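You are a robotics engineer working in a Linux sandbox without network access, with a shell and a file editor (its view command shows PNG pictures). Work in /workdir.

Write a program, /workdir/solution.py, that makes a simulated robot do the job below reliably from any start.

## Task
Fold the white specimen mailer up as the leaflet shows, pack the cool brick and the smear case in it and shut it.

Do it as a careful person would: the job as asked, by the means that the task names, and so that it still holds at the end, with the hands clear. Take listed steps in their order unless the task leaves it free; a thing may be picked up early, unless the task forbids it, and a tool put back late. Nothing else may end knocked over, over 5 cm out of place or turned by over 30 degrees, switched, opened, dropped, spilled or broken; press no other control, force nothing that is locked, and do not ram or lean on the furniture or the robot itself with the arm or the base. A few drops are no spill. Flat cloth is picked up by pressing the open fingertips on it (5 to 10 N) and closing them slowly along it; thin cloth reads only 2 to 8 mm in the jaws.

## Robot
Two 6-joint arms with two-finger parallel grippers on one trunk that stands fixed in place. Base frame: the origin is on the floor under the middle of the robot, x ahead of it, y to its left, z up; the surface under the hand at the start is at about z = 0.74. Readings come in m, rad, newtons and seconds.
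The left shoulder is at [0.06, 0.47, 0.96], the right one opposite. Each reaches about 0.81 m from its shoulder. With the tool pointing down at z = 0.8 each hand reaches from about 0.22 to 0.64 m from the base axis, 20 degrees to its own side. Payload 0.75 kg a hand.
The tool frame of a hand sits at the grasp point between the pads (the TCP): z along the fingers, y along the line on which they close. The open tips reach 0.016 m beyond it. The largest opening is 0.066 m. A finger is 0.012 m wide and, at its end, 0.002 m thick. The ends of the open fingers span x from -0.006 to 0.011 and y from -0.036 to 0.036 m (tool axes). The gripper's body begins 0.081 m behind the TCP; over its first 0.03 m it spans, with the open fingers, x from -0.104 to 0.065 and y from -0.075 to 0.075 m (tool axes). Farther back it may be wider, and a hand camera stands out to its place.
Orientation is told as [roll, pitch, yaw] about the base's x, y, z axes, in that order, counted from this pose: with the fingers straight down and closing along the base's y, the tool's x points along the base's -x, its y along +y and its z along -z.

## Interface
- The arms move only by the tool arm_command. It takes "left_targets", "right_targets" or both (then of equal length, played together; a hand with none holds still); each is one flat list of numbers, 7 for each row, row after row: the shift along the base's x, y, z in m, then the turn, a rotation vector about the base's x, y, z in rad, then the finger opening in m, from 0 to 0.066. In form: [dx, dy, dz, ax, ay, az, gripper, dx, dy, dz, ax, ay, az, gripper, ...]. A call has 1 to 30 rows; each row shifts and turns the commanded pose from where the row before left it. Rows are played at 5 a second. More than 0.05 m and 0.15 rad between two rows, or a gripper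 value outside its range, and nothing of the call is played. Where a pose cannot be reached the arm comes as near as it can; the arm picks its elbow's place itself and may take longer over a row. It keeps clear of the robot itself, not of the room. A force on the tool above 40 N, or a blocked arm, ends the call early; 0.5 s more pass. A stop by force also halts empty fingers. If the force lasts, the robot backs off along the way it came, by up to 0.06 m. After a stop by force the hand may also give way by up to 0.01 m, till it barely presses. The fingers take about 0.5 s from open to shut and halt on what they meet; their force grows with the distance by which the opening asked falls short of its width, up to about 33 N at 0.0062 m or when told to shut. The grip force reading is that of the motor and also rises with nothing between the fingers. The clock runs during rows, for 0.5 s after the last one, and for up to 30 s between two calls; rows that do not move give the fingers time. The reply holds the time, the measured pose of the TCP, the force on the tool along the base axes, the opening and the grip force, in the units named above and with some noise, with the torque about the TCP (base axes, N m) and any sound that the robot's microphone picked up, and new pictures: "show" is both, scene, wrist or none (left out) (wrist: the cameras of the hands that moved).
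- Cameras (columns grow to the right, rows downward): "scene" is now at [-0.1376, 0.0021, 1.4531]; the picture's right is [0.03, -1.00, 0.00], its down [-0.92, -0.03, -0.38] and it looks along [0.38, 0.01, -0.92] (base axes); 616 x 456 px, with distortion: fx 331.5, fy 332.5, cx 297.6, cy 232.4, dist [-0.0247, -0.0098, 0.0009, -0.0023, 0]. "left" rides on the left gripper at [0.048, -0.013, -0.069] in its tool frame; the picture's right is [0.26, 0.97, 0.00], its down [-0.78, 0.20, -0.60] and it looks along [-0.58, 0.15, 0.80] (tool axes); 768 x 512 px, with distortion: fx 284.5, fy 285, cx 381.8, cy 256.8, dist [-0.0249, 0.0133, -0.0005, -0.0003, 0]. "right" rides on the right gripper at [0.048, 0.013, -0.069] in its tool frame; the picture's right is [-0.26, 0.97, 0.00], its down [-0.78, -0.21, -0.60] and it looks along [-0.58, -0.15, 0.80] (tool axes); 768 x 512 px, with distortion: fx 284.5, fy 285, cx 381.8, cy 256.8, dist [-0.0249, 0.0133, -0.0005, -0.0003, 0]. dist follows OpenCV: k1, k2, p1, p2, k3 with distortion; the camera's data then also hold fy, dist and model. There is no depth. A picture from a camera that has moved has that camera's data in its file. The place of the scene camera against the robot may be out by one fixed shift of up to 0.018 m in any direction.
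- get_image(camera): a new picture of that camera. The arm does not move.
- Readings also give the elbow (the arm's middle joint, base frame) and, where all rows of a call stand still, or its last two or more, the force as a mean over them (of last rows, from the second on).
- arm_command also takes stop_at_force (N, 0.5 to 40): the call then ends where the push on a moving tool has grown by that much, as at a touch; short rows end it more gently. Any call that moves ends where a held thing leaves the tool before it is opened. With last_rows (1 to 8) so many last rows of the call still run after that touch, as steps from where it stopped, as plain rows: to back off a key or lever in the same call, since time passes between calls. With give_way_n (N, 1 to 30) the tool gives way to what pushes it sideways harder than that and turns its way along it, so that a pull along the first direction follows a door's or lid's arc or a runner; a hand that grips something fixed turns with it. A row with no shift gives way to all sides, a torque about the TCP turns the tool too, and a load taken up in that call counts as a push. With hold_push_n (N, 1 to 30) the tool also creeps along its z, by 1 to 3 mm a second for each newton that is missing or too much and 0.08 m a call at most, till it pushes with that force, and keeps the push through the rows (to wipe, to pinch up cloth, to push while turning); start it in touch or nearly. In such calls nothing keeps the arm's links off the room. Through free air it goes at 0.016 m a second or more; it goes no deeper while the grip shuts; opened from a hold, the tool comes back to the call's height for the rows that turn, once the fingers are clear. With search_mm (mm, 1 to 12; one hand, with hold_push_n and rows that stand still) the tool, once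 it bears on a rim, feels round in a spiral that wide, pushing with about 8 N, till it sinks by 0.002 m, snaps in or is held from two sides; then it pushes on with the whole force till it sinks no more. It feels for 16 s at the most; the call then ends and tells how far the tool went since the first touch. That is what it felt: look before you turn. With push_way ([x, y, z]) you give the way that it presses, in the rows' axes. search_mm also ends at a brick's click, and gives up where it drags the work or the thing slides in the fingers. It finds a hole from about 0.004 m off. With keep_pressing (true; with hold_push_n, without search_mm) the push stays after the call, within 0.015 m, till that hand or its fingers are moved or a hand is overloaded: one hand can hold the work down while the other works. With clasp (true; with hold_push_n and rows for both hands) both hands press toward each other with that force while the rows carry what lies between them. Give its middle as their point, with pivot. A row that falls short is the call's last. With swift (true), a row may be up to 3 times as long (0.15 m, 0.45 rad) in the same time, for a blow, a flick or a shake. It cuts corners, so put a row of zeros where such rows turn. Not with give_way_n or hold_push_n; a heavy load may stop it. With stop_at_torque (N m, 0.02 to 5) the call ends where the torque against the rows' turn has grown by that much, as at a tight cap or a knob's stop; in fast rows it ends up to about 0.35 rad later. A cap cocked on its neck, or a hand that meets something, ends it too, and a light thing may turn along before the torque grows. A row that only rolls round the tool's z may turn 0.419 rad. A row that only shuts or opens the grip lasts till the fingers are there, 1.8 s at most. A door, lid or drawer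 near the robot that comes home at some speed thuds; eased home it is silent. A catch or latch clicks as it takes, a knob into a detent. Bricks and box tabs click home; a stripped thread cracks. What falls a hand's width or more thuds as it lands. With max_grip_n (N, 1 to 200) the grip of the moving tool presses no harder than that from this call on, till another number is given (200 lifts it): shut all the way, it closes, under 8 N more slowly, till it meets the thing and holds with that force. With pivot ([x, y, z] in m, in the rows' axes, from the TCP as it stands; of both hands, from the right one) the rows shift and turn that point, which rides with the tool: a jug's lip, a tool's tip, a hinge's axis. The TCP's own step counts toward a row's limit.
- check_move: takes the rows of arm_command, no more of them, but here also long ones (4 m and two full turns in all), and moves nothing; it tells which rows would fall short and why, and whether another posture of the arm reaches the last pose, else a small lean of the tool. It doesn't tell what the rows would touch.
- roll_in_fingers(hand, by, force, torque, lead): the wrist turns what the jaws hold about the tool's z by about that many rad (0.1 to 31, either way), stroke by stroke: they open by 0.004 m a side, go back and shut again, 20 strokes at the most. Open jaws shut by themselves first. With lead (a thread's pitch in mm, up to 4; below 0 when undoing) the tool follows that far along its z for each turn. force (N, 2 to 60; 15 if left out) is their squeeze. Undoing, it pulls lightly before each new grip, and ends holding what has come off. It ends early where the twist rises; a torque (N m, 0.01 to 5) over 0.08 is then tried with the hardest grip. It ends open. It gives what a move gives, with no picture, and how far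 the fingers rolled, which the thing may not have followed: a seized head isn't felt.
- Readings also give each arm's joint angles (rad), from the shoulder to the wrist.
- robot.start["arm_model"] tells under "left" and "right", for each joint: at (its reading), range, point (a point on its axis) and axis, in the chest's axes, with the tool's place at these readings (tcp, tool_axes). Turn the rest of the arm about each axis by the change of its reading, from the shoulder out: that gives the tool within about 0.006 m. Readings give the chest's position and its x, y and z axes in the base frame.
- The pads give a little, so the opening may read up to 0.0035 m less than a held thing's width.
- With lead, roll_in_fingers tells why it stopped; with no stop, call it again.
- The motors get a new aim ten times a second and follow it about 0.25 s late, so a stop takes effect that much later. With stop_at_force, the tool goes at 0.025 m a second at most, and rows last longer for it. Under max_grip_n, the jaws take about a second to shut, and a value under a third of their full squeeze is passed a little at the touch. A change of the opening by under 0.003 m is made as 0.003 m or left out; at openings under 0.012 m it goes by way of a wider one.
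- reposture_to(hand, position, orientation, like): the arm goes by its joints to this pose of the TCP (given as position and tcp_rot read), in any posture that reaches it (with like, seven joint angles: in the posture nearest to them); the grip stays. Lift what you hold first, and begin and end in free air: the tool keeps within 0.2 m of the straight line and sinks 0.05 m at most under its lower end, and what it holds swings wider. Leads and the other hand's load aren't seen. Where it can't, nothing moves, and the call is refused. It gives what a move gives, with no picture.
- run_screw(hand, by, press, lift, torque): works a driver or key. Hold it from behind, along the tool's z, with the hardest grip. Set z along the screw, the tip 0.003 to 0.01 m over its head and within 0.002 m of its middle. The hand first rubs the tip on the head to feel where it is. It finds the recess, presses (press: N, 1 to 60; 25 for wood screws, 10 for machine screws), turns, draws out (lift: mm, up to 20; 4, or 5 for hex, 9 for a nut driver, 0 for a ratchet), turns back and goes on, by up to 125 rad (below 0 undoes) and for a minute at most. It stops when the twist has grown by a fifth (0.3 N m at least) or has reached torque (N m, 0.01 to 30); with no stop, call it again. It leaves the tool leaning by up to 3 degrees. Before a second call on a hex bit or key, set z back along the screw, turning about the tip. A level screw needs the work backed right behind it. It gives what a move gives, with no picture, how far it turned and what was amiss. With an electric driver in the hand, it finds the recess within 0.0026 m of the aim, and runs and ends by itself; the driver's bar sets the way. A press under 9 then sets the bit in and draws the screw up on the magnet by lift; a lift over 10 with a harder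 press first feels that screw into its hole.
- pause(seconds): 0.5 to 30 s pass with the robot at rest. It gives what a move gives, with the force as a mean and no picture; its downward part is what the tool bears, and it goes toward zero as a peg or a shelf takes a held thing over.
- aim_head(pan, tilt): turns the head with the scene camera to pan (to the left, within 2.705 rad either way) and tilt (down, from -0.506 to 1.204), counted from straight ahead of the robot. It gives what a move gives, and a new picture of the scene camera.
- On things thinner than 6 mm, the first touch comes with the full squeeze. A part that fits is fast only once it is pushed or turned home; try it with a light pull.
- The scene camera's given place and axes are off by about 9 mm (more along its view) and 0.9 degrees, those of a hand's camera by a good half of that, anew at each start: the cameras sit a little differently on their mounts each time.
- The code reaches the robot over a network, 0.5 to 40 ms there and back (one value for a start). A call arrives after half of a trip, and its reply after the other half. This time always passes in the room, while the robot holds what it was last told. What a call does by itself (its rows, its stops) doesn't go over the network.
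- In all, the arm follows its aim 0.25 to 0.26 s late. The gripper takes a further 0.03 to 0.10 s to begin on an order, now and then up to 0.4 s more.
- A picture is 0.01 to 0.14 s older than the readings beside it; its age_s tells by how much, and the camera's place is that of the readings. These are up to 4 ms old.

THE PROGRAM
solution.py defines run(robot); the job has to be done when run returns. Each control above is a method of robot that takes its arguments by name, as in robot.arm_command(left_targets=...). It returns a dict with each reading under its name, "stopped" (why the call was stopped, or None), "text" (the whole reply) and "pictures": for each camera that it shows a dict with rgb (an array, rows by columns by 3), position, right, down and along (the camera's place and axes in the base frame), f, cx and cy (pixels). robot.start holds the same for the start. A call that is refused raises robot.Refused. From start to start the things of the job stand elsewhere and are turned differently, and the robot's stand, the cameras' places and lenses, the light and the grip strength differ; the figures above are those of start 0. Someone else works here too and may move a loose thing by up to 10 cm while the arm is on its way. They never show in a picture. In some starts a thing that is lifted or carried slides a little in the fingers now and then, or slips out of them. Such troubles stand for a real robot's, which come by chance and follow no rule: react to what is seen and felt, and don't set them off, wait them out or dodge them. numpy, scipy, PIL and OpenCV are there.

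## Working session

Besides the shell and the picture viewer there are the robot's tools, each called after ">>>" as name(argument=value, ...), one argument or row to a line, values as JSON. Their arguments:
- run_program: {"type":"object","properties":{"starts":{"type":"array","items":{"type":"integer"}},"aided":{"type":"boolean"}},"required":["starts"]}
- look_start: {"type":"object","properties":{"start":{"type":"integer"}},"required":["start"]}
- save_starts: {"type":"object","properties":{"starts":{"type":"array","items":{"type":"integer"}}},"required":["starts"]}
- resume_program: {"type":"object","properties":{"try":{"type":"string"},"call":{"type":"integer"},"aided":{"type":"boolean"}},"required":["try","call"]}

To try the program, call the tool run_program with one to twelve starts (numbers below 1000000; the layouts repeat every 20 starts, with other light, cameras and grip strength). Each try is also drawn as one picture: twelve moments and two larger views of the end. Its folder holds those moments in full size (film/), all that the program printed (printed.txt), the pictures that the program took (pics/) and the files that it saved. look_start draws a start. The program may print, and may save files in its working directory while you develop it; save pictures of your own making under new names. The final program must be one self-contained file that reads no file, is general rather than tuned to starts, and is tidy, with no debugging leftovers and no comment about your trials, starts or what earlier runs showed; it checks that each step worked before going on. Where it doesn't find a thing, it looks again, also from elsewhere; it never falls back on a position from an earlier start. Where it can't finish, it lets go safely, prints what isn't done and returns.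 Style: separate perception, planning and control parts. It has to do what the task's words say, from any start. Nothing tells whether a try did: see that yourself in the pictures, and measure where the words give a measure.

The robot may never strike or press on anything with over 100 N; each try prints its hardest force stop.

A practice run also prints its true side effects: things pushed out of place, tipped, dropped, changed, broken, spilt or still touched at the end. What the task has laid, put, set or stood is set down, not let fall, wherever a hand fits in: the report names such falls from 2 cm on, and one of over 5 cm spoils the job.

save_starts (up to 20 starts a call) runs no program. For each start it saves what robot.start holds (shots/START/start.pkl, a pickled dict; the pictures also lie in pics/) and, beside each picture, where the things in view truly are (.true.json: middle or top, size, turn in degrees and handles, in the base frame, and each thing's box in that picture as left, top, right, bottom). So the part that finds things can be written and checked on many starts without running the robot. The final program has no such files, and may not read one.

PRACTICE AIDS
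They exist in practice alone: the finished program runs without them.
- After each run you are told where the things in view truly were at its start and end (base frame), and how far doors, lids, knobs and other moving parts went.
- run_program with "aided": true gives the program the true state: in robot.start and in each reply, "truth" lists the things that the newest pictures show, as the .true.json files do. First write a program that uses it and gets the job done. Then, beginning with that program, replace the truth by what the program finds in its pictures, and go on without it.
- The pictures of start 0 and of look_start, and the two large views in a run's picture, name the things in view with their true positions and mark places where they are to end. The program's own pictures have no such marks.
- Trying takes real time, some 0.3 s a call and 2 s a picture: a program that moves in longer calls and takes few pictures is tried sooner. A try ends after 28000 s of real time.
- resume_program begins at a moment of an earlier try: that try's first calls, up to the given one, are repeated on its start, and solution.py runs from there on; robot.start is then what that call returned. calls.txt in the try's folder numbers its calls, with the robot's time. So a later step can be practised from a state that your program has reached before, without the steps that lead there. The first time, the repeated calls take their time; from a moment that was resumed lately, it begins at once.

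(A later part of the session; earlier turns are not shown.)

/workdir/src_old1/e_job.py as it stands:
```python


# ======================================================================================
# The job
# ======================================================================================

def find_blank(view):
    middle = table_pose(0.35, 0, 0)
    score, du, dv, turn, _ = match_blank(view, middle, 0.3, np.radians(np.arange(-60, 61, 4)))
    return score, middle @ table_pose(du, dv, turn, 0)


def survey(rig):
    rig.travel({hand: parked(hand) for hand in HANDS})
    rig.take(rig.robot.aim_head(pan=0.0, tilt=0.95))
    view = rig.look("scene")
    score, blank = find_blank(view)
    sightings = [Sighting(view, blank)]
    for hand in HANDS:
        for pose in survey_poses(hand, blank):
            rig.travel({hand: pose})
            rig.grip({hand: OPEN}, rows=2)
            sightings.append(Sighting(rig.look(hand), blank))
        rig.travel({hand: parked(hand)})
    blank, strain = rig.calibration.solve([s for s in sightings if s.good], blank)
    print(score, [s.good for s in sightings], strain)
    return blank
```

```bash
cd /workdir && cat src/e_job.py; cat dev/lib.py
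```

```text
# ======================================================================================
# Basic skills
# ======================================================================================

class Workbench:
    """The rig together with what is known of the things on the table: looking, and the basic moves."""

    def __init__(self, rig):
        self.rig = rig
        self.mailer = None                               # as last seen, and as the moves since should have left it
        self.last_seen = dict.fromkeys(CREASES, 0.0)     # its creases when it was last measured
        self.certainty = 0.0                             # the share of its edges that were then found
        self.last_glimpse = Pose()                       # its pose when the scene camera last saw it alone
        self.items = [Item("cool brick", "blue", mm(100, 52, 16)), Item("smear case", "red", mm(84, 40, 16))]

    @property
    def angles(self):
        return self.mailer.angles

    # ---- looking ----

    def find_blank(self):
        """The scene camera's view of the flat blank, and roughly where that lies."""
        middle = table_pose(0.35, 0, 0)
        for pan, tilt in ((0.0, 0.95), (0.35, 1.05), (-0.35, 1.05)):
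            self.rig.take(self.rig.robot.aim_head(pan=pan, tilt=tilt))
            self.wait(0.5)
            view = self.rig.look("scene")
            _, du, dv, turn, _ = match_blank(view, middle, 0.3, np.radians(np.arange(-60, 61, 4)))
            blank = middle @ table_pose(du, dv, turn, 0)
            sighting = Sighting(view, blank)
            if sighting.good:
                return sighting, blank
        raise Setback("the flat mailer is not to be seen")

    def survey(self):
        """Finds the flat blank and uses it to calibrate the arms and the cameras."""
        rig = self.rig
        self.park()
        first, blank = self.find_blank()
        sightings = [first]
        for hand in HANDS:
            for pose in survey_poses(hand, blank):
                self.move(hand, pose, OPEN)
                self.wait(0.5)
                sightings.append(Sighting(rig.look(hand), blank))
            self.move(hand, parked(hand))
        if Sighting(rig.look("scene"), blank).camera.inverse().gap(first.camera.inverse())[0] > 6 * MM:
            raise Setback("the mailer was moved")
        sightings = [sighting for sighting in sightings if sighting.good]
        blank, strains = rig.calibration.solve(sightings, blank)
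        for arm in rig.arms.values():
            arm.restart()
        agreeing = [sighting.view.camera for sighting, strain in zip(sightings, strains) if strain < 3]
        self.note("strains", strains.round(1))
        if min(agreeing.count(hand) for hand in HANDS) < 4:
            raise Setback("the pictures of the mailer do not agree")
        self.mailer = Mailer(blank)

    def measure(self, *creases):
        """Updates the mailer's pose and the given creases from the scene camera and the hands that stand back."""
        cameras = [hand for hand in HANDS
                   if self.rig.tool(hand).near(self.mailer.pose @ watching(hand), 0.08, 0.5) and not self.load(hand)]
        views = [self.rig.look(camera) for camera in ("scene", *cameras)]
        mailer, self.certainty = track_mailer(views, shape_guesses(self.mailer, self.last_seen), creases)
        if self.certainty < 0.45:
            raise Setback("the mailer is not to be seen")
        self.mailer, self.last_seen = mailer, dict(mailer.angles)

    def confirm_place(self):
        """Makes sure that nobody has moved the mailer while a hand was on its way."""
        mailer = locate_mailer(self.rig.look("scene"), self.mailer)
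        if mailer is None:
            return
        known, self.last_glimpse = (self.mailer.pose, self.last_glimpse), mailer.pose
        if not any(mailer.pose.near(pose, 5 * MM, 0.05) for pose in known) or not mailer.pose.near(known[0], 15 * MM, 0.15):
            self.mailer = mailer
            raise Setback("the mailer was moved")

    def find(self, item):
        """Searches the table for an item with the scene camera, then with the hands' cameras."""
        self.park()
        for camera, pose in [("scene", None)] + [(hand, pose) for hand in HANDS for pose in lookout_poses(hand)]:
            if pose is not None:
                self.move(OTHER[camera], parked(OTHER[camera]))
                self.move(camera, pose)
            item.pose = locate_item(self.rig.look(camera), item, np.array([0.38, 0, TABLE_Z]), (0.16, 0.6))
            if item.pose is not None:
                return
        raise Setback(f"the {item.name} is not to be seen")

    # ---- moving through free air ----

    def room(self, hand, but=None):
        things = [thing for thing in [self.mailer, *self.items] if thing not in (None, but) and thing.pose is not None]
        points = np.vstack([np.zeros((0, 3))] + [thing.points() for thing in things])
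        other = OTHER[hand]
        return Room(hand, points, self.rig.joints(other), self.rig.arms[other].width, self.load(hand))

    def move(self, hand, pose, opening=None):
        """Takes a hand to a pose, round everything that is in the way."""
        arm = self.rig.arms[hand]
        opening = arm.grip if opening is None else opening
        end = inverse(hand, pose)
        if end is None or joint_margin(end) < 0.04:
            raise Setback(f"the {hand} hand cannot reach {np.round(pose.p, 3)}")
        self.rig.swing(hand, plan_transit(self.room(hand), self.rig.joints(hand), end, max(opening, arm.width)), opening)

    def move_both(self, poses):
        """Opens the hands and takes them to their poses, first the one that has reached farther across."""
        for hand in sorted(poses, key=lambda hand: SIDE[hand] * (self.rig.tool(hand) @ mm(0, 0, -100) - poses[hand].p)[1]):
            if not self.rig.tool(hand).near(poses[hand], 0.02, 0.15):
                self.move(hand, poses[hand], None if self.load(hand) else OPEN)

    def stand_back(self, *hands):
        self.move_both({hand: self.mailer.pose @ watching(hand) for hand in hands})

    def park(self):
        self.move_both({hand: parked(hand) for hand in HANDS})

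    def slide(self, hand, *shifts):
        """Shifts a hand in straight lines, each shift counted from where it is now."""
        start = self.rig.goal(hand)
        self.rig.follow({hand: [start.shifted(shift) for shift in shifts]}, step=12 * MM, free=True)

    def draw_back(self, hand, distance):
        self.slide(hand, -distance * self.rig.goal(hand).R[:, 2])

    def withdraw(self):
        """After a setback: lets go of the card and takes the hands out of the work, the higher one first."""
        rig = self.rig
        for hand in sorted(HANDS, key=lambda hand: -rig.tool(hand).p[2]):
            arm = rig.arms[hand]
            arm.restart()
            if self.room(hand).gap(rig.joints(hand), arm.width) < 15 * MM:
                with suppress(Setback):
                    if arm.grip < arm.width - MM and not self.load(hand):
                        rig.grip({hand: arm.width + 0.015}, max_grip_n=200)
                    back = -rig.goal(hand).R[:, 2] + (0, 0, 0.2)
                    self.slide(hand, 0.01 * back, 0.065 * back)

    def wait(self, seconds):
        self.rig.take(self.rig.robot.pause(seconds=seconds))

    # ---- touching ----

    def lead(self, hand, poses, step_mm, pushes=None, openings=None, free=False):
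        """Leads one hand through poses given in the mailer's frame, as are the pushes."""
        frame = self.mailer.pose
        self.rig.follow({hand: [frame @ pose for pose in poses]}, None if openings is None else {hand: openings},
                        step_mm * MM, free, None if pushes is None else {hand: np.array(pushes) @ frame.R.T})

    def trail(self, hand):
        """How far a hand's fingertips are from where they were sent."""
        return self.rig.tool(hand) @ TIP - self.rig.goal(hand) @ TIP

    def relax(self, hand):
        self.rig.follow({hand: [self.rig.tool(hand)]})

    def insist(self, hand):
        """Pushes harder till a loaded hand no longer trails sideways, where the arm is soft; gives the push."""
        rig, goal = self.rig, self.rig.goal(hand)
        sideways = unit(np.cross((0, 0, 1), goal.p - shoulder(hand)))
        for _ in range(4):
            trail = self.trail(hand) @ sideways
            if abs(trail) < 1.5 * MM:
                break
            rig.follow({hand: [goal] * 2}, pushes={hand: rig.arms[hand].push - np.clip(200 * trail, -2, 2) * sideways})
        return self.mailer.pose.R.T @ rig.arms[hand].push

    def land(self, poses, force):
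        """Sets fingertips down from just above and presses; gives how far above its pose each hand came to rest."""
        rig, rises = self.rig, dict.fromkeys(poses, 0.0)

        def press(forces):
            rig.follow({hand: [pose.shifted((0, 0, rises[hand] + z)) for z in mm(1.5, 0, 0)] for hand, pose in poses.items()},
                       step=2 * MM, pushes={hand: np.outer((0.2, 0.6, 1), (0, 0, -forces[hand])) for hand in poses})

        rig.follow({hand: [pose.shifted(mm(0, 0, 6))] for hand, pose in poses.items()}, step=6 * MM, free=True)
        probing = {hand: max(force, 3 * MM / rig.arms[hand].softness()) for hand in poses}
        for _ in range(4):
            press(probing)
            rises = {hand: rise + self.trail(hand)[2] for hand, rise in rises.items()}
            if max(abs(self.trail(hand)[2]) for hand in poses) < MM:
                break
        if max(probing.values()) > force + 1:
            press(dict.fromkeys(poses, force))
        for hand in poses:
            rig.arms[hand].holding = True
        self.note("landed", {hand: round(rise / MM, 1) for hand, rise in rises.items()})
        return rises

    def approach(self, hand, pose, opening):
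        """Brings a hand to a pose in the frame of the mailer, which nothing holds yet."""
        self.move(hand, self.mailer.pose @ pose, opening)
        self.confirm_place()

    def hold(self, hand, u, v, R, opening=0.0, force=13):
        """Holds the mailer down at a point of a panel that lies flat."""
        pose = touching(mm(u, v, CARD / MM), R, opening)
        self.approach(hand, pose.shifted(mm(0, 0, 25)), opening)
        self.land({hand: self.mailer.pose @ pose}, force)

    def bear_on_wall(self, hand, u, v, lean):
        """Presses on the top of a finished side wall with the side of a finger."""
        s = SIDE[hand]
        pose = touching(mm(u, v * s, 61.5), attitude(0, lean * s, 0))
        self.approach(hand, pose.shifted(mm(0, 5 * s, 22)), 0.0)
        self.land({hand: self.mailer.pose @ pose}, 11)

    def leave_wall(self, hand):
        self.rig.follow({hand: [self.rig.goal(hand), self.rig.tool(hand).shifted(mm(0, 0, 1))]}, free=True)
        self.draw_back(hand, 0.035)

    def lead_braced(self, hand, poses, step_mm, pushes):
        """Leads a hand that pushes along the table, while the holding hand, soft sideways, leans against that push."""
        rig, holder, frame = self.rig, OTHER[hand], self.mailer.pose
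        pushes, held = np.array(pushes) @ frame.R.T, rig.goal(holder)
        sideways = unit(np.cross((0, 0, 1), held.p - shoulder(holder)))
        braces = -0.45 * np.outer(pushes @ sideways, sideways) + rig.arms[holder].push * (0, 0, 1)
        rig.follow({hand: [frame @ pose for pose in poses], holder: [held]}, step=step_mm * MM,
                   pushes={hand: pushes, holder: braces})

    def lift_off(self, *hands):
        start = {hand: self.rig.tool(hand) for hand in hands}
        self.rig.follow({hand: [self.rig.goal(hand), start[hand].shifted(mm(0, 0, 4)), start[hand].shifted(mm(0, 0, 25))]
                         for hand in hands}, step=10 * MM, free=True)

    def pinch(self, hand):
        """Shuts the jaws on a panel."""
        self.rig.grip({hand: 0.0})
        self.check_pinch(hand)

    def check_pinch(self, hand):
        if self.rig.arms[hand].width < 0.8 * MM:
            raise Setback(f"the {hand} hand does not hold the card")

    def pinch_wall(self, hand):
        """Holds the mailer by a finished side wall; gives the hand's pose in the mailer's frame."""
        pose = placed(mm(-22, SIDE[hand] * 95, 32), attitude(-28, 0, 0))
        self.approach(hand, pose @ Pose(mm(0, 0, -55)), 0.034)
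        self.lead(hand, [pose], 8, free=True)
        self.pinch(hand)
        return pose

    def let_go_wall(self, hand):
        self.relax(hand)
        self.rig.grip({hand: 0.03})
        self.draw_back(hand, 0.055)

    # ---- carrying the items ----

    def load(self, hand):
        """The item that a hand carries, if it is still between the jaws."""
        for item in self.items:
            if item.hand == hand:
                if abs(self.rig.arms[hand].width - item.size[1]) < 7 * MM:
                    return item
                item.hand = None
        return None

    def check_load(self, hand, item):
        if self.load(hand) is not item:
            raise Setback(f"the {item.name} is not in the jaws")

    def pick(self, item):
        """Takes an item from where it lies, unless a hand carries it already."""
        if item.hand and self.load(item.hand):
            return
        if item.pose is None:
            self.find(item)
        rig, hand = self.rig, "left" if item.pose.p[1] > 0 else "right"
        grip = self.reach_over(item, hand)
        grasp = item.pose @ grip
        rig.follow({hand: [grasp.shifted(mm(0, 0, 65)), grasp.shifted(mm(0, 0, 25))]}, step=12 * MM, free=True)
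        rig.follow({hand: [grasp]}, step=4 * MM)
        rig.grip({hand: 0.0}, rows=2, max_grip_n=14)
        item.pose, item.hand, item.grip = None, hand, grip
        self.check_load(hand, item)

    def reach_over(self, item, hand):
        """Brings the open hand over an item, following it if it is found elsewhere; gives the grip to take."""
        for _ in range(7):
            grip = easiest(self.room(hand, but=item), [item.pose], block_grips(hand), OPEN)
            if grip is None:
                self.nudge(item, hand)
            elif self.hover(item, hand, item.pose @ grip, OPEN):
                return grip
        raise Setback(f"the {hand} hand finds no grip on the {item.name}")

    def hover(self, item, hand, pose, opening):
        """Brings a hand above a pose at an item; tells whether the item still lies as it did."""
        expected = item.pose
        self.move(hand, pose.shifted(mm(0, 0, 80) + 0.025 * pose.R[:, 0] * (1, 1, 0)), opening)
        self.look_at(item, hand)
        return item.pose.near(expected, 10 * MM, 0.2)

    def nudge(self, item, hand):
        """Drags an item that lies too cramped for the jaws toward open table, with a fingertip on its top."""
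        touch = easiest(self.room(hand, but=item), [Pose()], fingertip_poses(hand, item), 0.0)
        if touch is None:
            item.pose = None
            raise Setback(f"the {hand} hand cannot get at the {item.name}")
        if not self.hover(item, hand, touch, 0.0):
            return
        way = unit(((0.38, 0.4 * SIDE[hand], 0) - item.pose.p) * (1, 1, 0))
        self.land({hand: touch}, 5)
        self.rig.follow({hand: [self.rig.goal(hand).shifted(0.06 * way)]}, step=5 * MM, pushes={hand: 2 * way - (0, 0, 5)})
        item.pose = item.pose.shifted(0.06 * way)
        self.lift_off(hand)

    def look_at(self, item, camera):
        """Updates the pose of an item from a camera that has it in view."""
        expected, item.pose = item.pose, locate_item(self.rig.look(camera), item, item.pose.p, 0.1)
        if item.pose is None:
            raise Setback(f"the {item.name} is not where it was")
        if item.pose.R[:, 0] @ expected.R[:, 0] < 0:
            item.pose = item.pose @ Pose(R=rot_z(np.pi))

    def set_down(self, item, pose):
        """Lowers a carried item from above `pose` till it rests, lets go of it and looks where it lies."""
        hand = item.hand
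        self.check_load(hand, item)
        self.land({hand: pose @ item.grip}, 3)
        self.check_load(hand, item)
        self.rig.grip({hand: self.rig.arms[hand].width + 7 * MM}, max_grip_n=200)
        item.pose, item.hand = pose, None
        self.slide(hand, mm(0, 0, 30), mm(-8, 0, 80))
        self.look_at(item, hand)
import glob,pickle,json
for _f in sorted(glob.glob('/workdir/src/[a-y]_*.py')): exec(compile(open(_f).read(),_f,'exec'))
np.set_printoptions(precision=2,suppress=True,linewidth=200)
def mkview(cam,r,pic=None):
    pic=pic or r['pictures'][cam]
    if cam=='scene': return View(cam,pic)
    tool=Pose(r[cam+'_position'],Rotation.from_euler('xyz',r[cam+'_tcp_rot']).as_matrix()@FINGERS_DOWN)
    qm=np.array(r[cam+'_joint angles'])[[0,1,3,4,5,6]]; q=inverse(cam,tool,qm)
    if q is None or abs(q-qm).max()>0.01: q=qm
    return View(cam,pic,q,tool)
NAMES={'front wall':'front','back wall':'back','tuck flap':'tuck','lid':'lid'}
for _s in HANDS:
    for a,b in (('front ear','front ear'),('back ear','back ear'),('lid wing','wing'),('outer wall','outer'),('wall top','top'),('inner wall','inner')): NAMES[f'{_s} {a}']=f'{_s} {b}'
def truth(reply):
    ang={};other={}
    for t in reply.get('truth',[]):
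        n=t['name'].replace('white specimen mailer','').strip()
        if 'now' in t: ang[NAMES[n]]=t['now']
        else: other[n or 'box']=t
    return ang,other
def short(n): return ''.join(w[0] for w in n.split()).upper() if ' ' in n else n
LAST={}
def tell(rig,tag=''):
    ang,o=truth(rig.reply); b=o.get('box',{})
    extra=[l for l in rig.reply['text'].split('\n') if not l.startswith(('time_s','left_','right_','chest','head')) and 'joints allow' not in l]
    print(f"#{rig.robot.n} {tag}",' '.join(f'{short(k)}={v:.1f}' for k,v in sorted(ang.items()) if abs(v-LAST.get(k,0))>0.7),f'n{len(ang)}',[round(x*1000) for x in b.get('centre',[])],b.get('yaw'),b.get('tilt') or ''); LAST.update({k:v for k,v in ang.items() if abs(v-LAST.get(k,0))>0.7})
class Counter:
    def __init__(s,r,n=0): s._r=r; s.n=n; s.start=r.start; s.Refused=r.Refused
    def __getattr__(s,k):
        f=getattr(s._r,k)
        def g(**kw):
            s.n+=1; r=s.last=f(**kw)
            ex=[l for l in r.get('text','').split('\n') if l.strip() and not l.startswith(('time_s','left_','right_','chest','head')) and 'joints allow' not in l and 'picture' not in l and l!='taken' and 'stops so far' not in l]
            if ex: print(f' <{s.n}',*[re.sub(r'stopped in row (\d+) \((.).*held thing left.*',r'\2slip',l.replace('; the commanded pose is now the measured one','').replace('heard: ',''))[:150] for l in ex],end='>')
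            return r
        return g
def save(rig,name,**kw):
    r=rig.robot; rig.robot=None; rep=rig.reply; rig.reply=None
    d=dict(arms={h:dict(vars(a),aim=(a.aim.p,a.aim.R),reading=None) for h,a in rig.arms.items()},cal=rig.calibration.values,n=r.n,kw={k:(('Pose',v.p,v.R) if isinstance(v,Pose) else v) for k,v in kw.items()})
    pickle.dump(d,open(name+'.pkl','wb')); rig.robot=r; rig.reply=rep; print('saved',name,'at call',r.n)
def load(robot,path):
    d=pickle.load(open(path,'rb')); rig=Rig(Counter(robot,d['n'])); rig.calibration.values=d['cal']
    for h,a in rig.arms.items():
        v=d['arms'][h]; a.aim=Pose(*v['aim']); a.grip=v['grip']; a.sense=v['sense']
    return rig,{k:(Pose(*v[1:]) if isinstance(v,tuple) and v[0]=='Pose' else v) for k,v in d['kw'].items()}
def tip(rig,h,box,c=TIP): return (box.inverse()@rig.tool(h)@c)*1000
def M(*a): return np.array(a,float)*MM
def snap(rig,name,cams=('scene',)):
    ims=[]
    for c in cams:
        v=rig.look(c); im=v.raw[...,::-1]
        if c=='scene': im=cv2.resize(im[60:330,130:490],None,fx=512/270,fy=512/270,interpolation=cv2.INTER_CUBIC)
        else: im=im[::-1,::-1]
        ims.append(im)
    cv2.imwrite(f'v_{rig.robot.n:03d}_{name}.jpg',np.hstack(ims))
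import copy
SNAP={}; NOTES={}
def _plain(v):
    if isinstance(v,Pose): return ('Pose',v.p.copy(),v.R.copy())
    if isinstance(v,dict): return {k:_plain(x) for k,x in v.items()}
    return copy.deepcopy(v)
def _rich(v):
    if isinstance(v,tuple) and len(v)==3 and isinstance(v[0],str) and v[0]=='Pose': return Pose(*v[1:])
    if isinstance(v,dict): return {k:_rich(x) for k,x in v.items()}
    return v
def _snap(rig):
    if not hasattr(rig.robot,'n'): return
    SNAP[rig.robot.n]=_plain(dict(arms={h:dict(aim=a.aim,grip=a.grip,sense=a.sense,goal=a.goal,turning_point=a.turning_point,push=a.push) for h,a in rig.arms.items()},cal=rig.calibration.values,notes={k:(v() if callable(v) else v) for k,v in NOTES.items()}))
def _wrap(name):
    f=getattr(Rig,name)
    def g(self,*a,**k):
        _snap(self)
        try: return f(self,*a,**k)
        finally: _snap(self)
    setattr(Rig,name,g)
for _n in ('play','grip','look'): _wrap(_n)
import atexit; atexit.register(lambda: SNAP and pickle.dump(SNAP,open('states.pkl','wb')))
def padcal(c): return {k:(v if k=='scene' else np.r_[v,np.zeros(18-len(v))]) for k,v in c.items()}
def resume(robot,run,call):
    S=pickle.load(open(f'/workdir/runs/{run}/states.pkl','rb')); SNAP.update({k:v for k,v in S.items() if k<=call})
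    d=_rich(S[max(k for k in S if k<=call)]); rig=Rig(Counter(robot,call)); rig.calibration.values=padcal(d['cal'])
    for h,a in rig.arms.items(): vars(a).update(d['arms'][h])
    NOTES.update(d['notes']); return rig
def true_box(rig):
    """Box pose from truth (yaw from panel centres where there are some)."""
    ang,o=truth(rig.reply); b=o['box']; c=np.array(b['centre']); yaw=np.radians(b['yaw']+90)
    return table_pose(c[0],c[1],yaw)
def ang(rig): return truth(rig.reply)[0]
def D(**k): return {n.replace('_',' '):v for n,v in k.items()}
def press(rig,h,pose,force,grip=None):
    g=None if grip is None else {h:grip}
    rig.follow({h:[pose.shifted((0,0,0.02))]},g,step=0.02,free=True)
    rig.follow({h:[pose.shifted((0,0,0.005))]},step=0.004,free=True)
    rig.follow({h:[pose]},step=0.002,pushes={h:(0,0,-1)})
    at=Pose((*pose.p[:2],rig.tool(h).p[2]),pose.R)
    rig.follow({h:[pose]*2},pushes={h:[(0,0,-force/2),(0,0,-force)]})
    return at
def tipdown(pt,R,w=0): 
    c=lowest_corner(R,w); P=placed(pt,R,TIP); return P.shifted((0,0,pt[2]-(P@c)[2]))
def look_truth(rig): rig.look('scene')
LOG=[]
_send=Rig.send
def _logged(self,rows,options):
    ok=_send(self,rows,options)
    r=self.reply
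    LOG.append(dict(n=getattr(self.robot,'n',0),moved=list(rows),opt=options,ok=ok,t=r['time_s'],**{h:dict(aim=(a.aim.p,a.aim.R),q=a.joints.copy(),F=np.array(r.get(h+'_mean force',r[h+'_contact_force'])),T=np.array(r[h+'_torque']),sense=a.sense.copy(),w=a.width) for h,a in self.arms.items()}))
    return ok
Rig.send=_logged
atexit.register(lambda: LOG and pickle.dump(LOG,open('log.pkl','wb')))
def TB(reply):
    """true box pose, refined from panel pivots"""
    a,o=truth(reply); b=o['box']; yaw=np.radians(b['yaw']+90); src=[(0,0)]; dst=[b['centre'][:2]]
    for t in reply['truth']:
        n=NAMES.get(t['name'].replace('white specimen mailer','').strip())
        if n and PANELS[n].parent=='base': src.append(PANELS[n].pivot[:2]); dst.append(t['pivot'][:2])
    src=np.array(src,float); dst=np.array(dst)
    f=lambda x: np.r_[((src@rot_z(x[2])[:2,:2].T+x[:2]-dst)/0.0003).ravel(),(x[2]-yaw)/0.005]
    x=least_squares(f,[*b['centre'][:2],yaw]).x
    return table_pose(*x)
exec(open('/workdir/dev/clear.py').read())

BRIEF=('squared','half','gripped')
class Dev(Job):
    """the job, with records and comparison against the truth"""
    talk=False; snaps=False; cams=('scene',); watch='right'
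    def __init__(s,rig):
        super().__init__(rig)
        if NOTES.get('B') is not None: s.mailer=Mailer(NOTES.get('B'),NOTES.get('A')); s.last_seen=dict(s.angles)
        NOTES['B']=lambda:s.mailer and s.mailer.pose; NOTES['A']=lambda:s.mailer and s.mailer.angles
        for it in s.items:
            it.pose=NOTES.get(it.name); NOTES[it.name]=lambda it=it:it.pose
        s.seen={}; look=rig.look
        def looking(c):
            v=look(c); s.seen[c]=rig.robot.last; return v
        rig.look=looking
    B=property(lambda s:s.mailer.pose)
    def record(s,kind,prior,**extra):
        rig=s.rig; pics={}; A={}; O={}; B=None
        for c,r in s.seen.items():
            p=dict(r['pictures'][c]); a,o=truth(r); A.update(a); O.update(o)
            p['rgb']=cv2.imencode('.jpg',np.asarray(p['rgb'])[...,::-1],[cv2.IMWRITE_JPEG_QUALITY,97,cv2.IMWRITE_JPEG_SAMPLING_FACTOR,cv2.IMWRITE_JPEG_SAMPLING_FACTOR_444])[1]; pics[c]=p
            if c=='scene' and 'box' in o: B=TB(r)
        _snap(rig)
        pickle.dump(_plain(dict(pics=pics,A=A,O=O,B=B,prior=prior and dict(pose=prior.pose,angles=prior.angles),cal=rig.calibration.values,arms={h:dict(joints=a.joints,reading=a.reading,width=a.width) for h,a in rig.arms.items()},**extra)),open(f'{kind}_{rig.robot.n:03d}.pkl','wb'))
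        return B,A,O
    def measure(s,*creases):
        s.seen={}; prior=s.mailer; before=s.last_seen
        try: super().measure(*creases)
        finally: B,A,O=s.record('m',prior,creases=creases,before=before)
        print(f' #{s.rig.robot.n}',*(s.B.p[:2]*1000).round().astype(int),f'{np.degrees(yaw_of(s.B)):.0f}°',*[f'{short(c)}={s.angles[c]:.0f}'+(f'(true {A[c]:.0f})' if abs(A.get(c,s.angles[c])-s.angles[c])>3.5 and 'inner' not in c else '') for c in sorted(creases,key=CREASES.index)],*([f'c{s.certainty:.2f}'] if s.certainty<0.85 else []),end=';')
    def look_at(s,item,camera):
        s.seen={}; guess=item.pose
        try: super().look_at(item,camera)
        finally: s.record('i',s.mailer,item=item.name,guess=guess)
        g=item.pose.gap(guess); print(f' #{s.rig.robot.n} {g[0]*1000:.0f}mm {np.degrees(g[1]):.0f}°',end=';')
    def achieve(s,aim,attempt,*a,**k):
        def told(number):
            _snap(s.rig); print(f"\n@{s.rig.robot.n} {aim.replace('the ','')}{' AGAIN' if number else ''}:",end=''); attempt(number)
        return super().achieve(aim,told,*a,**k)
    def st(s,t,h=None,c=TIP): tell(s.rig,f"{t} "+(f"{tip(s.rig,h,s.B,c).round(1)} F{s.rig.arms[h].force.round(0)} w{s.rig.arms[h].width*1000:.1f}" if h else ''))
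    def note(s,*a):
        if a[0]=='strains': print(f' {len(a[1])} strains max {a[1].max()}',end=''); return
        if a[0]=='landed': print(' z',*a[1].values(),end=','); return
        if a[0] in BRIEF and 'truth' in s.rig.robot.start:
            h='left' if s.angles['left outer']>20 else 'right'; s.rig.look(h); A=ang(s.rig) or truth(s.rig.robot.last)[0]; A=truth(s.rig.robot.last)[0]
            print(f" {a[0]}",'/'.join(f"{A.get(h+' '+k,np.nan):.0f}" for k in ('outer','top','inner')),f"F{s.rig.arms[h].force[2]:.0f}",end=','); return
        if not s.talk: return
        if s.snaps: snap(s.rig,str(a[0]).replace(' ','')[:12],s.cams)
        else:
            for c in s.cams: s.rig.look(c)
        print(); s.st(' '.join(map(str,a)),s.watch)
def whole(d,*steps):
    try:
        for step in steps or (d.work,): step()
        print('\nDONE')
    except Unfinished as e: print('\nUNFINISHED',e)
    d.clear_hands()
def dispatch(robot,table):
    """picks the (run, call) whose time matches the resumed moment"""
    def when(run,call):
        for l in open(f'/workdir/runs/{run}/calls.txt'):
            w=l.split()
            if w and w[0]==str(call): return float(w[1])
        return 1e9
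    t=robot.start['time_s']
    if t<1: return whole(Dev(Rig(Counter(robot))))
    key=min(table,key=lambda k:abs(when(*k)-t)); print('resumed',key)
    table[key](Dev(resume(robot,*key)))
def loud(d,watch,*cams):
    d.talk=True; d.snaps=True; d.watch=watch; d.cams=cams or ('scene',)
```

>>> run_program(
  starts=[201,207,208,210,213,215,216,212],
  aided=true,
)

```text
start 201: the program ran to its end; ended at 1523 s after 654 calls; force stops 0; side effects: none; picture: runs/094_start201/film.png
truly, at the start (base frame, m): white specimen mailer middle [0.3, 0.05, 0.741], turned -122.0 degrees; cool brick middle [0.315, 0.365, 0.748], turned -10.0 degrees; white specimen mailer inside top [0.304, 0.048, 0.743], turned -122.0 degrees; smear case middle [0.269, -0.205, 0.748], turned 66.0 degrees; white specimen mailer left inner wall middle [0.403, 0.212, 0.741], turned to 0.0 degrees (shut 90.0, open 0.0); white specimen mailer left wall top middle [0.386, 0.185, 0.741], turned to 0.0 degrees (shut 90.0, open 0.0); white specimen mailer left front ear middle [0.293, 0.196, 0.741], turned to -0.0 degrees (shut 90.0, open 0.0); white specimen mailer left outer wall middle [0.369, 0.158, 0.741], turned to -0.0 degrees (shut 90.0, open 0.0); white specimen mailer left back ear middle [0.436, 0.106, 0.741], turned to 0.0 degrees (shut 90.0, open 0.0); white specimen mailer right outer wall middle [0.232, -0.058, 0.741], turned to -0.0 degrees (shut 90.0, open 0.0); white specimen mailer right back ear middle [0.307, -0.096, 0.741], turned to 0.0 degrees (shut 90.0, open 0.0); white specimen mailer right wall top middle [0.215, -0.085, 0.741], turned to 0.0 degrees (shut 90.0, open 0.0); white specimen mailer back wall middle [0.373, 0.004, 0.741], turned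 to -0.0 degrees (shut 90.0, open 0.0); white specimen mailer right inner wall middle [0.198, -0.112, 0.741], turned to 0.0 degrees (shut 90.0, open 0.0); white specimen mailer front wall middle [0.228, 0.096, 0.741], turned to 0.0 degrees (shut 90.0, open 0.0); white specimen mailer right lid wing middle [0.386, -0.133, 0.741], turned to 0.0 degrees (shut 90.0, open 0.0)
truly, at the end (base frame, m): white specimen mailer middle [0.389, 0.001, 0.741], turned -90.0 degrees; white specimen mailer right wall top middle [0.389, -0.095, 0.799], turned to 90.5 degrees (shut 90.0, open 0.0); white specimen mailer left wall top middle [0.39, 0.096, 0.799], turned to 92.0 degrees (shut 90.0, open 0.0); white specimen mailer left front ear middle [0.358, 0.096, 0.77], turned to 89.5 degrees (shut 90.0, open 0.0); white specimen mailer right outer wall middle [0.389, -0.098, 0.771], turned to 89.5 degrees (shut 90.0, open 0.0); white specimen mailer left outer wall middle [0.39, 0.099, 0.771], turned to 89.5 degrees (shut 90.0, open 0.0); white specimen mailer right inner wall middle [0.389, -0.091, 0.771], turned to 88.8 degrees (shut 90.0, open 0.0); white specimen mailer right lid wing middle [0.389, -0.086, 0.776], turned to 91.9 degrees (shut 90.0, open 0.0); white specimen mailer left inner wall middle [0.39, 0.092, 0.771], turned to 87.3 degrees (shut 90.0, open 0.0); white specimen mailer left lid wing middle [0.39, 0.087, 0.776], turned to 92.2 degrees (shut 90.0, open 0.0)
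truly, parts that move: white specimen mailer left inner wall turns from 90 (shut) to 0 (open) degrees: 0 at the start, 0 to 110.6 on the way, 87.3 at the end; white specimen mailer left wall top turns from 90 (shut) to 0 (open) degrees: 0 at the start, -0.4 to 98.4 on the way, 92 at the end; white specimen mailer left front ear turns from 90 (shut) to 0 (open) degrees: -0 at the start, -27.8 to 151.8 on the way, 89.5 at the end; white specimen mailer left outer wall turns from 90 (shut) to 0 (open) degrees: -0 at the start, -1.1 to 90.4 on the way, 89.5 at the end; white specimen mailer left back ear turns from 90 (shut) to 0 (open) degrees: 0 at the start, -37.6 to 151.2 on the way, 89.5 at the end; white specimen mailer right outer wall turns from 90 (shut) to 0 (open) degrees: -0 at the start, -0 to 91.2 on the way, 89.5 at the end; white specimen mailer right back ear turns from 90 (shut) to 0 (open) degrees: 0 at the start, -37.6 to 149 on the way, 89.5 at the end; white specimen mailer right wall top turns from 90 (shut) to 0 (open) degrees: 0 at the start, 0 to 96.4 on the way, 90.5 at the end

@0 find mailer: 15 strains max 0.7
@51 find cool brick:
@52 find smear case:
@53 set smear case aside: #55 3mm 5°; z -0.1, #61 4mm 0°; z -0.1, #72 2mm 0°;
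@72 crease back wall: z -0.5 -0.7, #85 303 25 -17°; z 0.0, #91 304 24 -17° back=-0 lid=0; z 0.5, #102 301 26 -18° back=-0 lid=0; z 0.4, #113 299 28 -19° back=3 lid=0; z 0.7, #124 298 29 -19° back=15 lid=-0 c0.81; #141 299 29 -19° back=37 lid=1;
@141 crease front wall: z -0.6 -0.5, #154 403 4 -3°; z 0.1, #176 401 6 -3° front=34 back=37 lid=3;
@176 fold back wall up: z -0.5, #203 393 5 -6° front=34 back=83 lid=-25;
@203 fold front wall up: z -0.5 -0.4, #215 404 0 -1°; z -0.6, #234 407 0 -1° front=87 back=82 lid=-26 LFE=-13 LBE=-16 RFE=-13 RBE=-16;
@234 fold left ears in: z -0.3, #258 407 2 -1° front=80 back=74 lid=-26 LFE=87 LBE=89;
@258 fold right ears in: z -0.3, #280 408 1 -1° front=86 back=74 lid=-26 RFE=89 RBE=88;
@280 stand walls upright: z -0.5, #300 408 1 -1° front=88 back=84 lid=-25;
@300 lift right flap: z 0.0, z 0.5, #318 407 1 0° RO=-1 RI=11 c0.83;
@318 raise right wall: z -0.3, #336 404 2 1° RO=50 RI=13 c0.82;
@336 latch right wall: z -0.1, squared 88/93/40 F16, <349 rslip> half 89/96/58 F3, gripped 90/69/111 F0, <360 click, click> #367 405 5 2° front=87 back=87 lid=-28 RO=90 RI=97;
@367 latch right wall AGAIN: z -3.2, #381 405 4 2° front=88 back=88 lid=-27 RO=90 RI=97;
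@381 lift left flap: z -0.4, z -0.0, #399 398 1 -1° LO=-1 LI=12;
@399 raise left wall: z -0.6, #417 392 -2 -3° LO=48 LI=15;
@417 latch left wall: #429 402 -2 0°; z -0.5, <439 lslip> squared 88/98/34 F15, <443 lslip> half 89/98/57 F3, <448 lslip> gripped 90/69/111 F2, <455 click, click> #462 400 -3 0° front=88 back=89 lid=-28 LO=89 LI=96;
@462 latch left wall AGAIN: z -2.9, #475 400 -3 -0° front=89 back=90 lid=-28 LO=89 LI=94;
@475 pack cool brick: #477 3mm 1°;Setback while trying to pack the cool brick: the cool brick is not in the jaws
 #485 400 -3 -0° front=89 back=90 lid=-29;
@485 pack cool brick AGAIN: #490 2mm 2°; z -0.6, #497 4mm 0°; #504 400 -3 0°; z -1.0, #513 2mm 0°; #517 400 -3 -0° front=89 back=90 lid=-30;
@517 pack smear case: #519 0mm 0°; #525 400 -3 -0°; z -0.5, #533 3mm 0°; #537 400 -3 -0° front=89 back=90 lid=-30;
@537 fold tuck flap: #558 403 -4 -0° lid=-26 tuck=63;
@558 fold right wing in: #570 392 -4 -1°; #597 392 -5 -1° lid=-29 RW=91;
@597 fold left wing in: #624 392 -3 -1° lid=-28 LW=91;
@624 shut lid: z -1.0, #652 392 -2 -1° front=88 back=92 lid=91 tuck=86;
DONE

start 207: the program ran to its end; ended at 1579 s after 674 calls; force stops 0; side effects: none; picture: runs/094_start207/film.png
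truly, at the start (base frame, m): white specimen mailer middle [0.318, -0.129, 0.741], turned -88.0 degrees; cool brick middle [0.271, 0.16, 0.748], turned 122.0 degrees; white specimen mailer inside top [0.322, -0.129, 0.743], turned -88.0 degrees; smear case middle [0.465, -0.397, 0.748], turned 137.0 degrees; white specimen mailer left outer wall middle [0.314, -0.002, 0.741], turned to -0.0 degrees (shut 90.0, open 0.0); white specimen mailer left wall top middle [0.313, 0.03, 0.741], turned to 0.0 degrees (shut 90.0, open 0.0); white specimen mailer left front ear middle [0.23, -0.012, 0.741], turned to -0.0 degrees (shut 90.0, open 0.0); white specimen mailer left inner wall middle [0.312, 0.062, 0.741], turned to 0.0 degrees (shut 90.0, open 0.0); white specimen mailer left back ear middle [0.398, -0.007, 0.741], turned to 0.0 degrees (shut 90.0, open 0.0); white specimen mailer front wall middle [0.232, -0.132, 0.741], turned to 0.0 degrees (shut 90.0, open 0.0); white specimen mailer back wall middle [0.403, -0.127, 0.741], turned to -0.0 degrees (shut 90.0, open 0.0); white specimen mailer left lid wing middle [0.485, -0.016, 0.741], turned to 0.0 degrees (shut 90.0, open 0.0); white specimen mailer right back ear middle [0.405, -0.247, 0.741], turned to 0.0 degrees (shut 90.0, open 0.0); white specimen mailer lid middle [0.487, -0.124, 0.741], turned to -0.0 degrees (shut 90.0, open 0.0); white specimen mailer right inner wall middle [0.323, -0.321, 0.741], turned to 0.0 degrees (shut 90.0, open 0.0); white specimen mailer right wall top middle [0.322, -0.289, 0.741], turned to 0.0 degrees (shut 90.0, open 0.0)
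truly, at the end (base frame, m): white specimen mailer middle [0.396, 0.004, 0.741], turned -88.0 degrees; white specimen mailer left wall top middle [0.393, 0.099, 0.8], turned to 89.9 degrees (shut 90.0, open 0.0); white specimen mailer left front ear middle [0.361, 0.098, 0.77], turned to 89.5 degrees (shut 90.0, open 0.0); white specimen mailer right wall top middle [0.399, -0.091, 0.799], turned to 90.7 degrees (shut 90.0, open 0.0); white specimen mailer left outer wall middle [0.392, 0.103, 0.771], turned to 89.5 degrees (shut 90.0, open 0.0); white specimen mailer left inner wall middle [0.393, 0.096, 0.771], turned to 89.4 degrees (shut 90.0, open 0.0); white specimen mailer left lid wing middle [0.393, 0.09, 0.776], turned to 92.3 degrees (shut 90.0, open 0.0); white specimen mailer right outer wall middle [0.399, -0.094, 0.771], turned to 89.5 degrees (shut 90.0, open 0.0); white specimen mailer right inner wall middle [0.399, -0.087, 0.771], turned to 88.6 degrees (shut 90.0, open 0.0); white specimen mailer right lid wing middle [0.399, -0.082, 0.776], turned to 92.0 degrees (shut 90.0, open 0.0)
truly, parts that move: white specimen mailer left outer wall turns from 90 (shut) to 0 (open) degrees: -0 at the start, -2.7 to 90.5 on the way, 89.5 at the end; white specimen mailer left wall top turns from 90 (shut) to 0 (open) degrees: 0 at the start, -0.4 to 100.3 on the way, 89.9 at the end; white specimen mailer left front ear turns from 90 (shut) to 0 (open) degrees: -0 at the start, -27.8 to 152.2 on the way, 89.5 at the end; white specimen mailer left inner wall turns from 90 (shut) to 0 (open) degrees: 0 at the start, 0 to 106.5 on the way, 89.4 at the end; white specimen mailer left back ear turns from 90 (shut) to 0 (open) degrees: 0 at the start, -69.2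 to 154.2 on the way, 89.5 at the end; white specimen mailer front wall turns from 90 (shut) to 0 (open) degrees: 0 at the start, 0 to 148.2 on the way, 89.1 at the end; white specimen mailer back wall turns from 90 (shut) to 0 (open) degrees: -0 at the start, -0 to 91.3 on the way, 91.3 at the end; white specimen mailer left lid wing turns from 90 (shut) to 0 (open) degrees: 0 at the start, -0.1 to 156.5 on the way, 92.3 at the end
ear case:
@53 set cool brick aside: #55 0mm 0°; z -0.6, #61 2mm 3°; z -1.6, #73 1mm 0°;
@73 crease back wall: z -0.6 -0.5, #87 307 10 -13°; z -0.7 -0.1, #99 306 20 -14°; z -0.7, #105 307 19 -14° back=-0 lid=-0; z 0.5, #116 304 20 -15° back=0 lid=-0; z 0.2, #127 304 21 -16° back=5 lid=-0; z 0.6, #138 303 21 -16° back=17 lid=0; #155 304 20 -15° back=37 lid=2;
@155 crease front wall: z -0.6 0.1, #168 404 1 -1°; z -0.9, #190 405 3 -2° front=34 back=38 lid=2;
@190 fold back wall up: z -1.0, #219 396 2 -5° front=34 back=88 lid=-31 c0.82;
@219 fold front wall up: z -1.1 0.1, #232 403 1 -0° c0.82; z -1.2, #252 406 1 0° front=88 back=88 lid=-32 LFE=-13 LBE=-33 RFE=-13 RBE=-33;
@252 fold left ears in: z -0.2, #274 406 1 0° front=78 back=80 lid=-32 LFE=88 LBE=91;
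@274 fold right ears in: z -0.8, #296 406 1 0° front=81 back=80 lid=-31 RFE=90 RBE=91;
@296 stand walls upright: z -1.1, #317 406 1 0° front=88 back=89 lid=-29;
@317 lift right flap: z -0.6, z 0.4, #335 405 3 1° RO=-2 RI=10 c0.84;
@335 raise right wall: z -0.4, #353 405 2 1° RO=49 RI=13 c0.82;
@353 latch right wall: z -0.7, squared 90/99/30 F17, half 90/98/57 F3, gripped 90/72/108 F-2, <377 click, click> #384 406 5 2° front=87 back=88 lid=-30 RO=90 RI=103;
@384 latch right wall AGAIN: z -2.8, #397 406 5 2° front=88 back=88 lid=-31 RO=90 RI=94;
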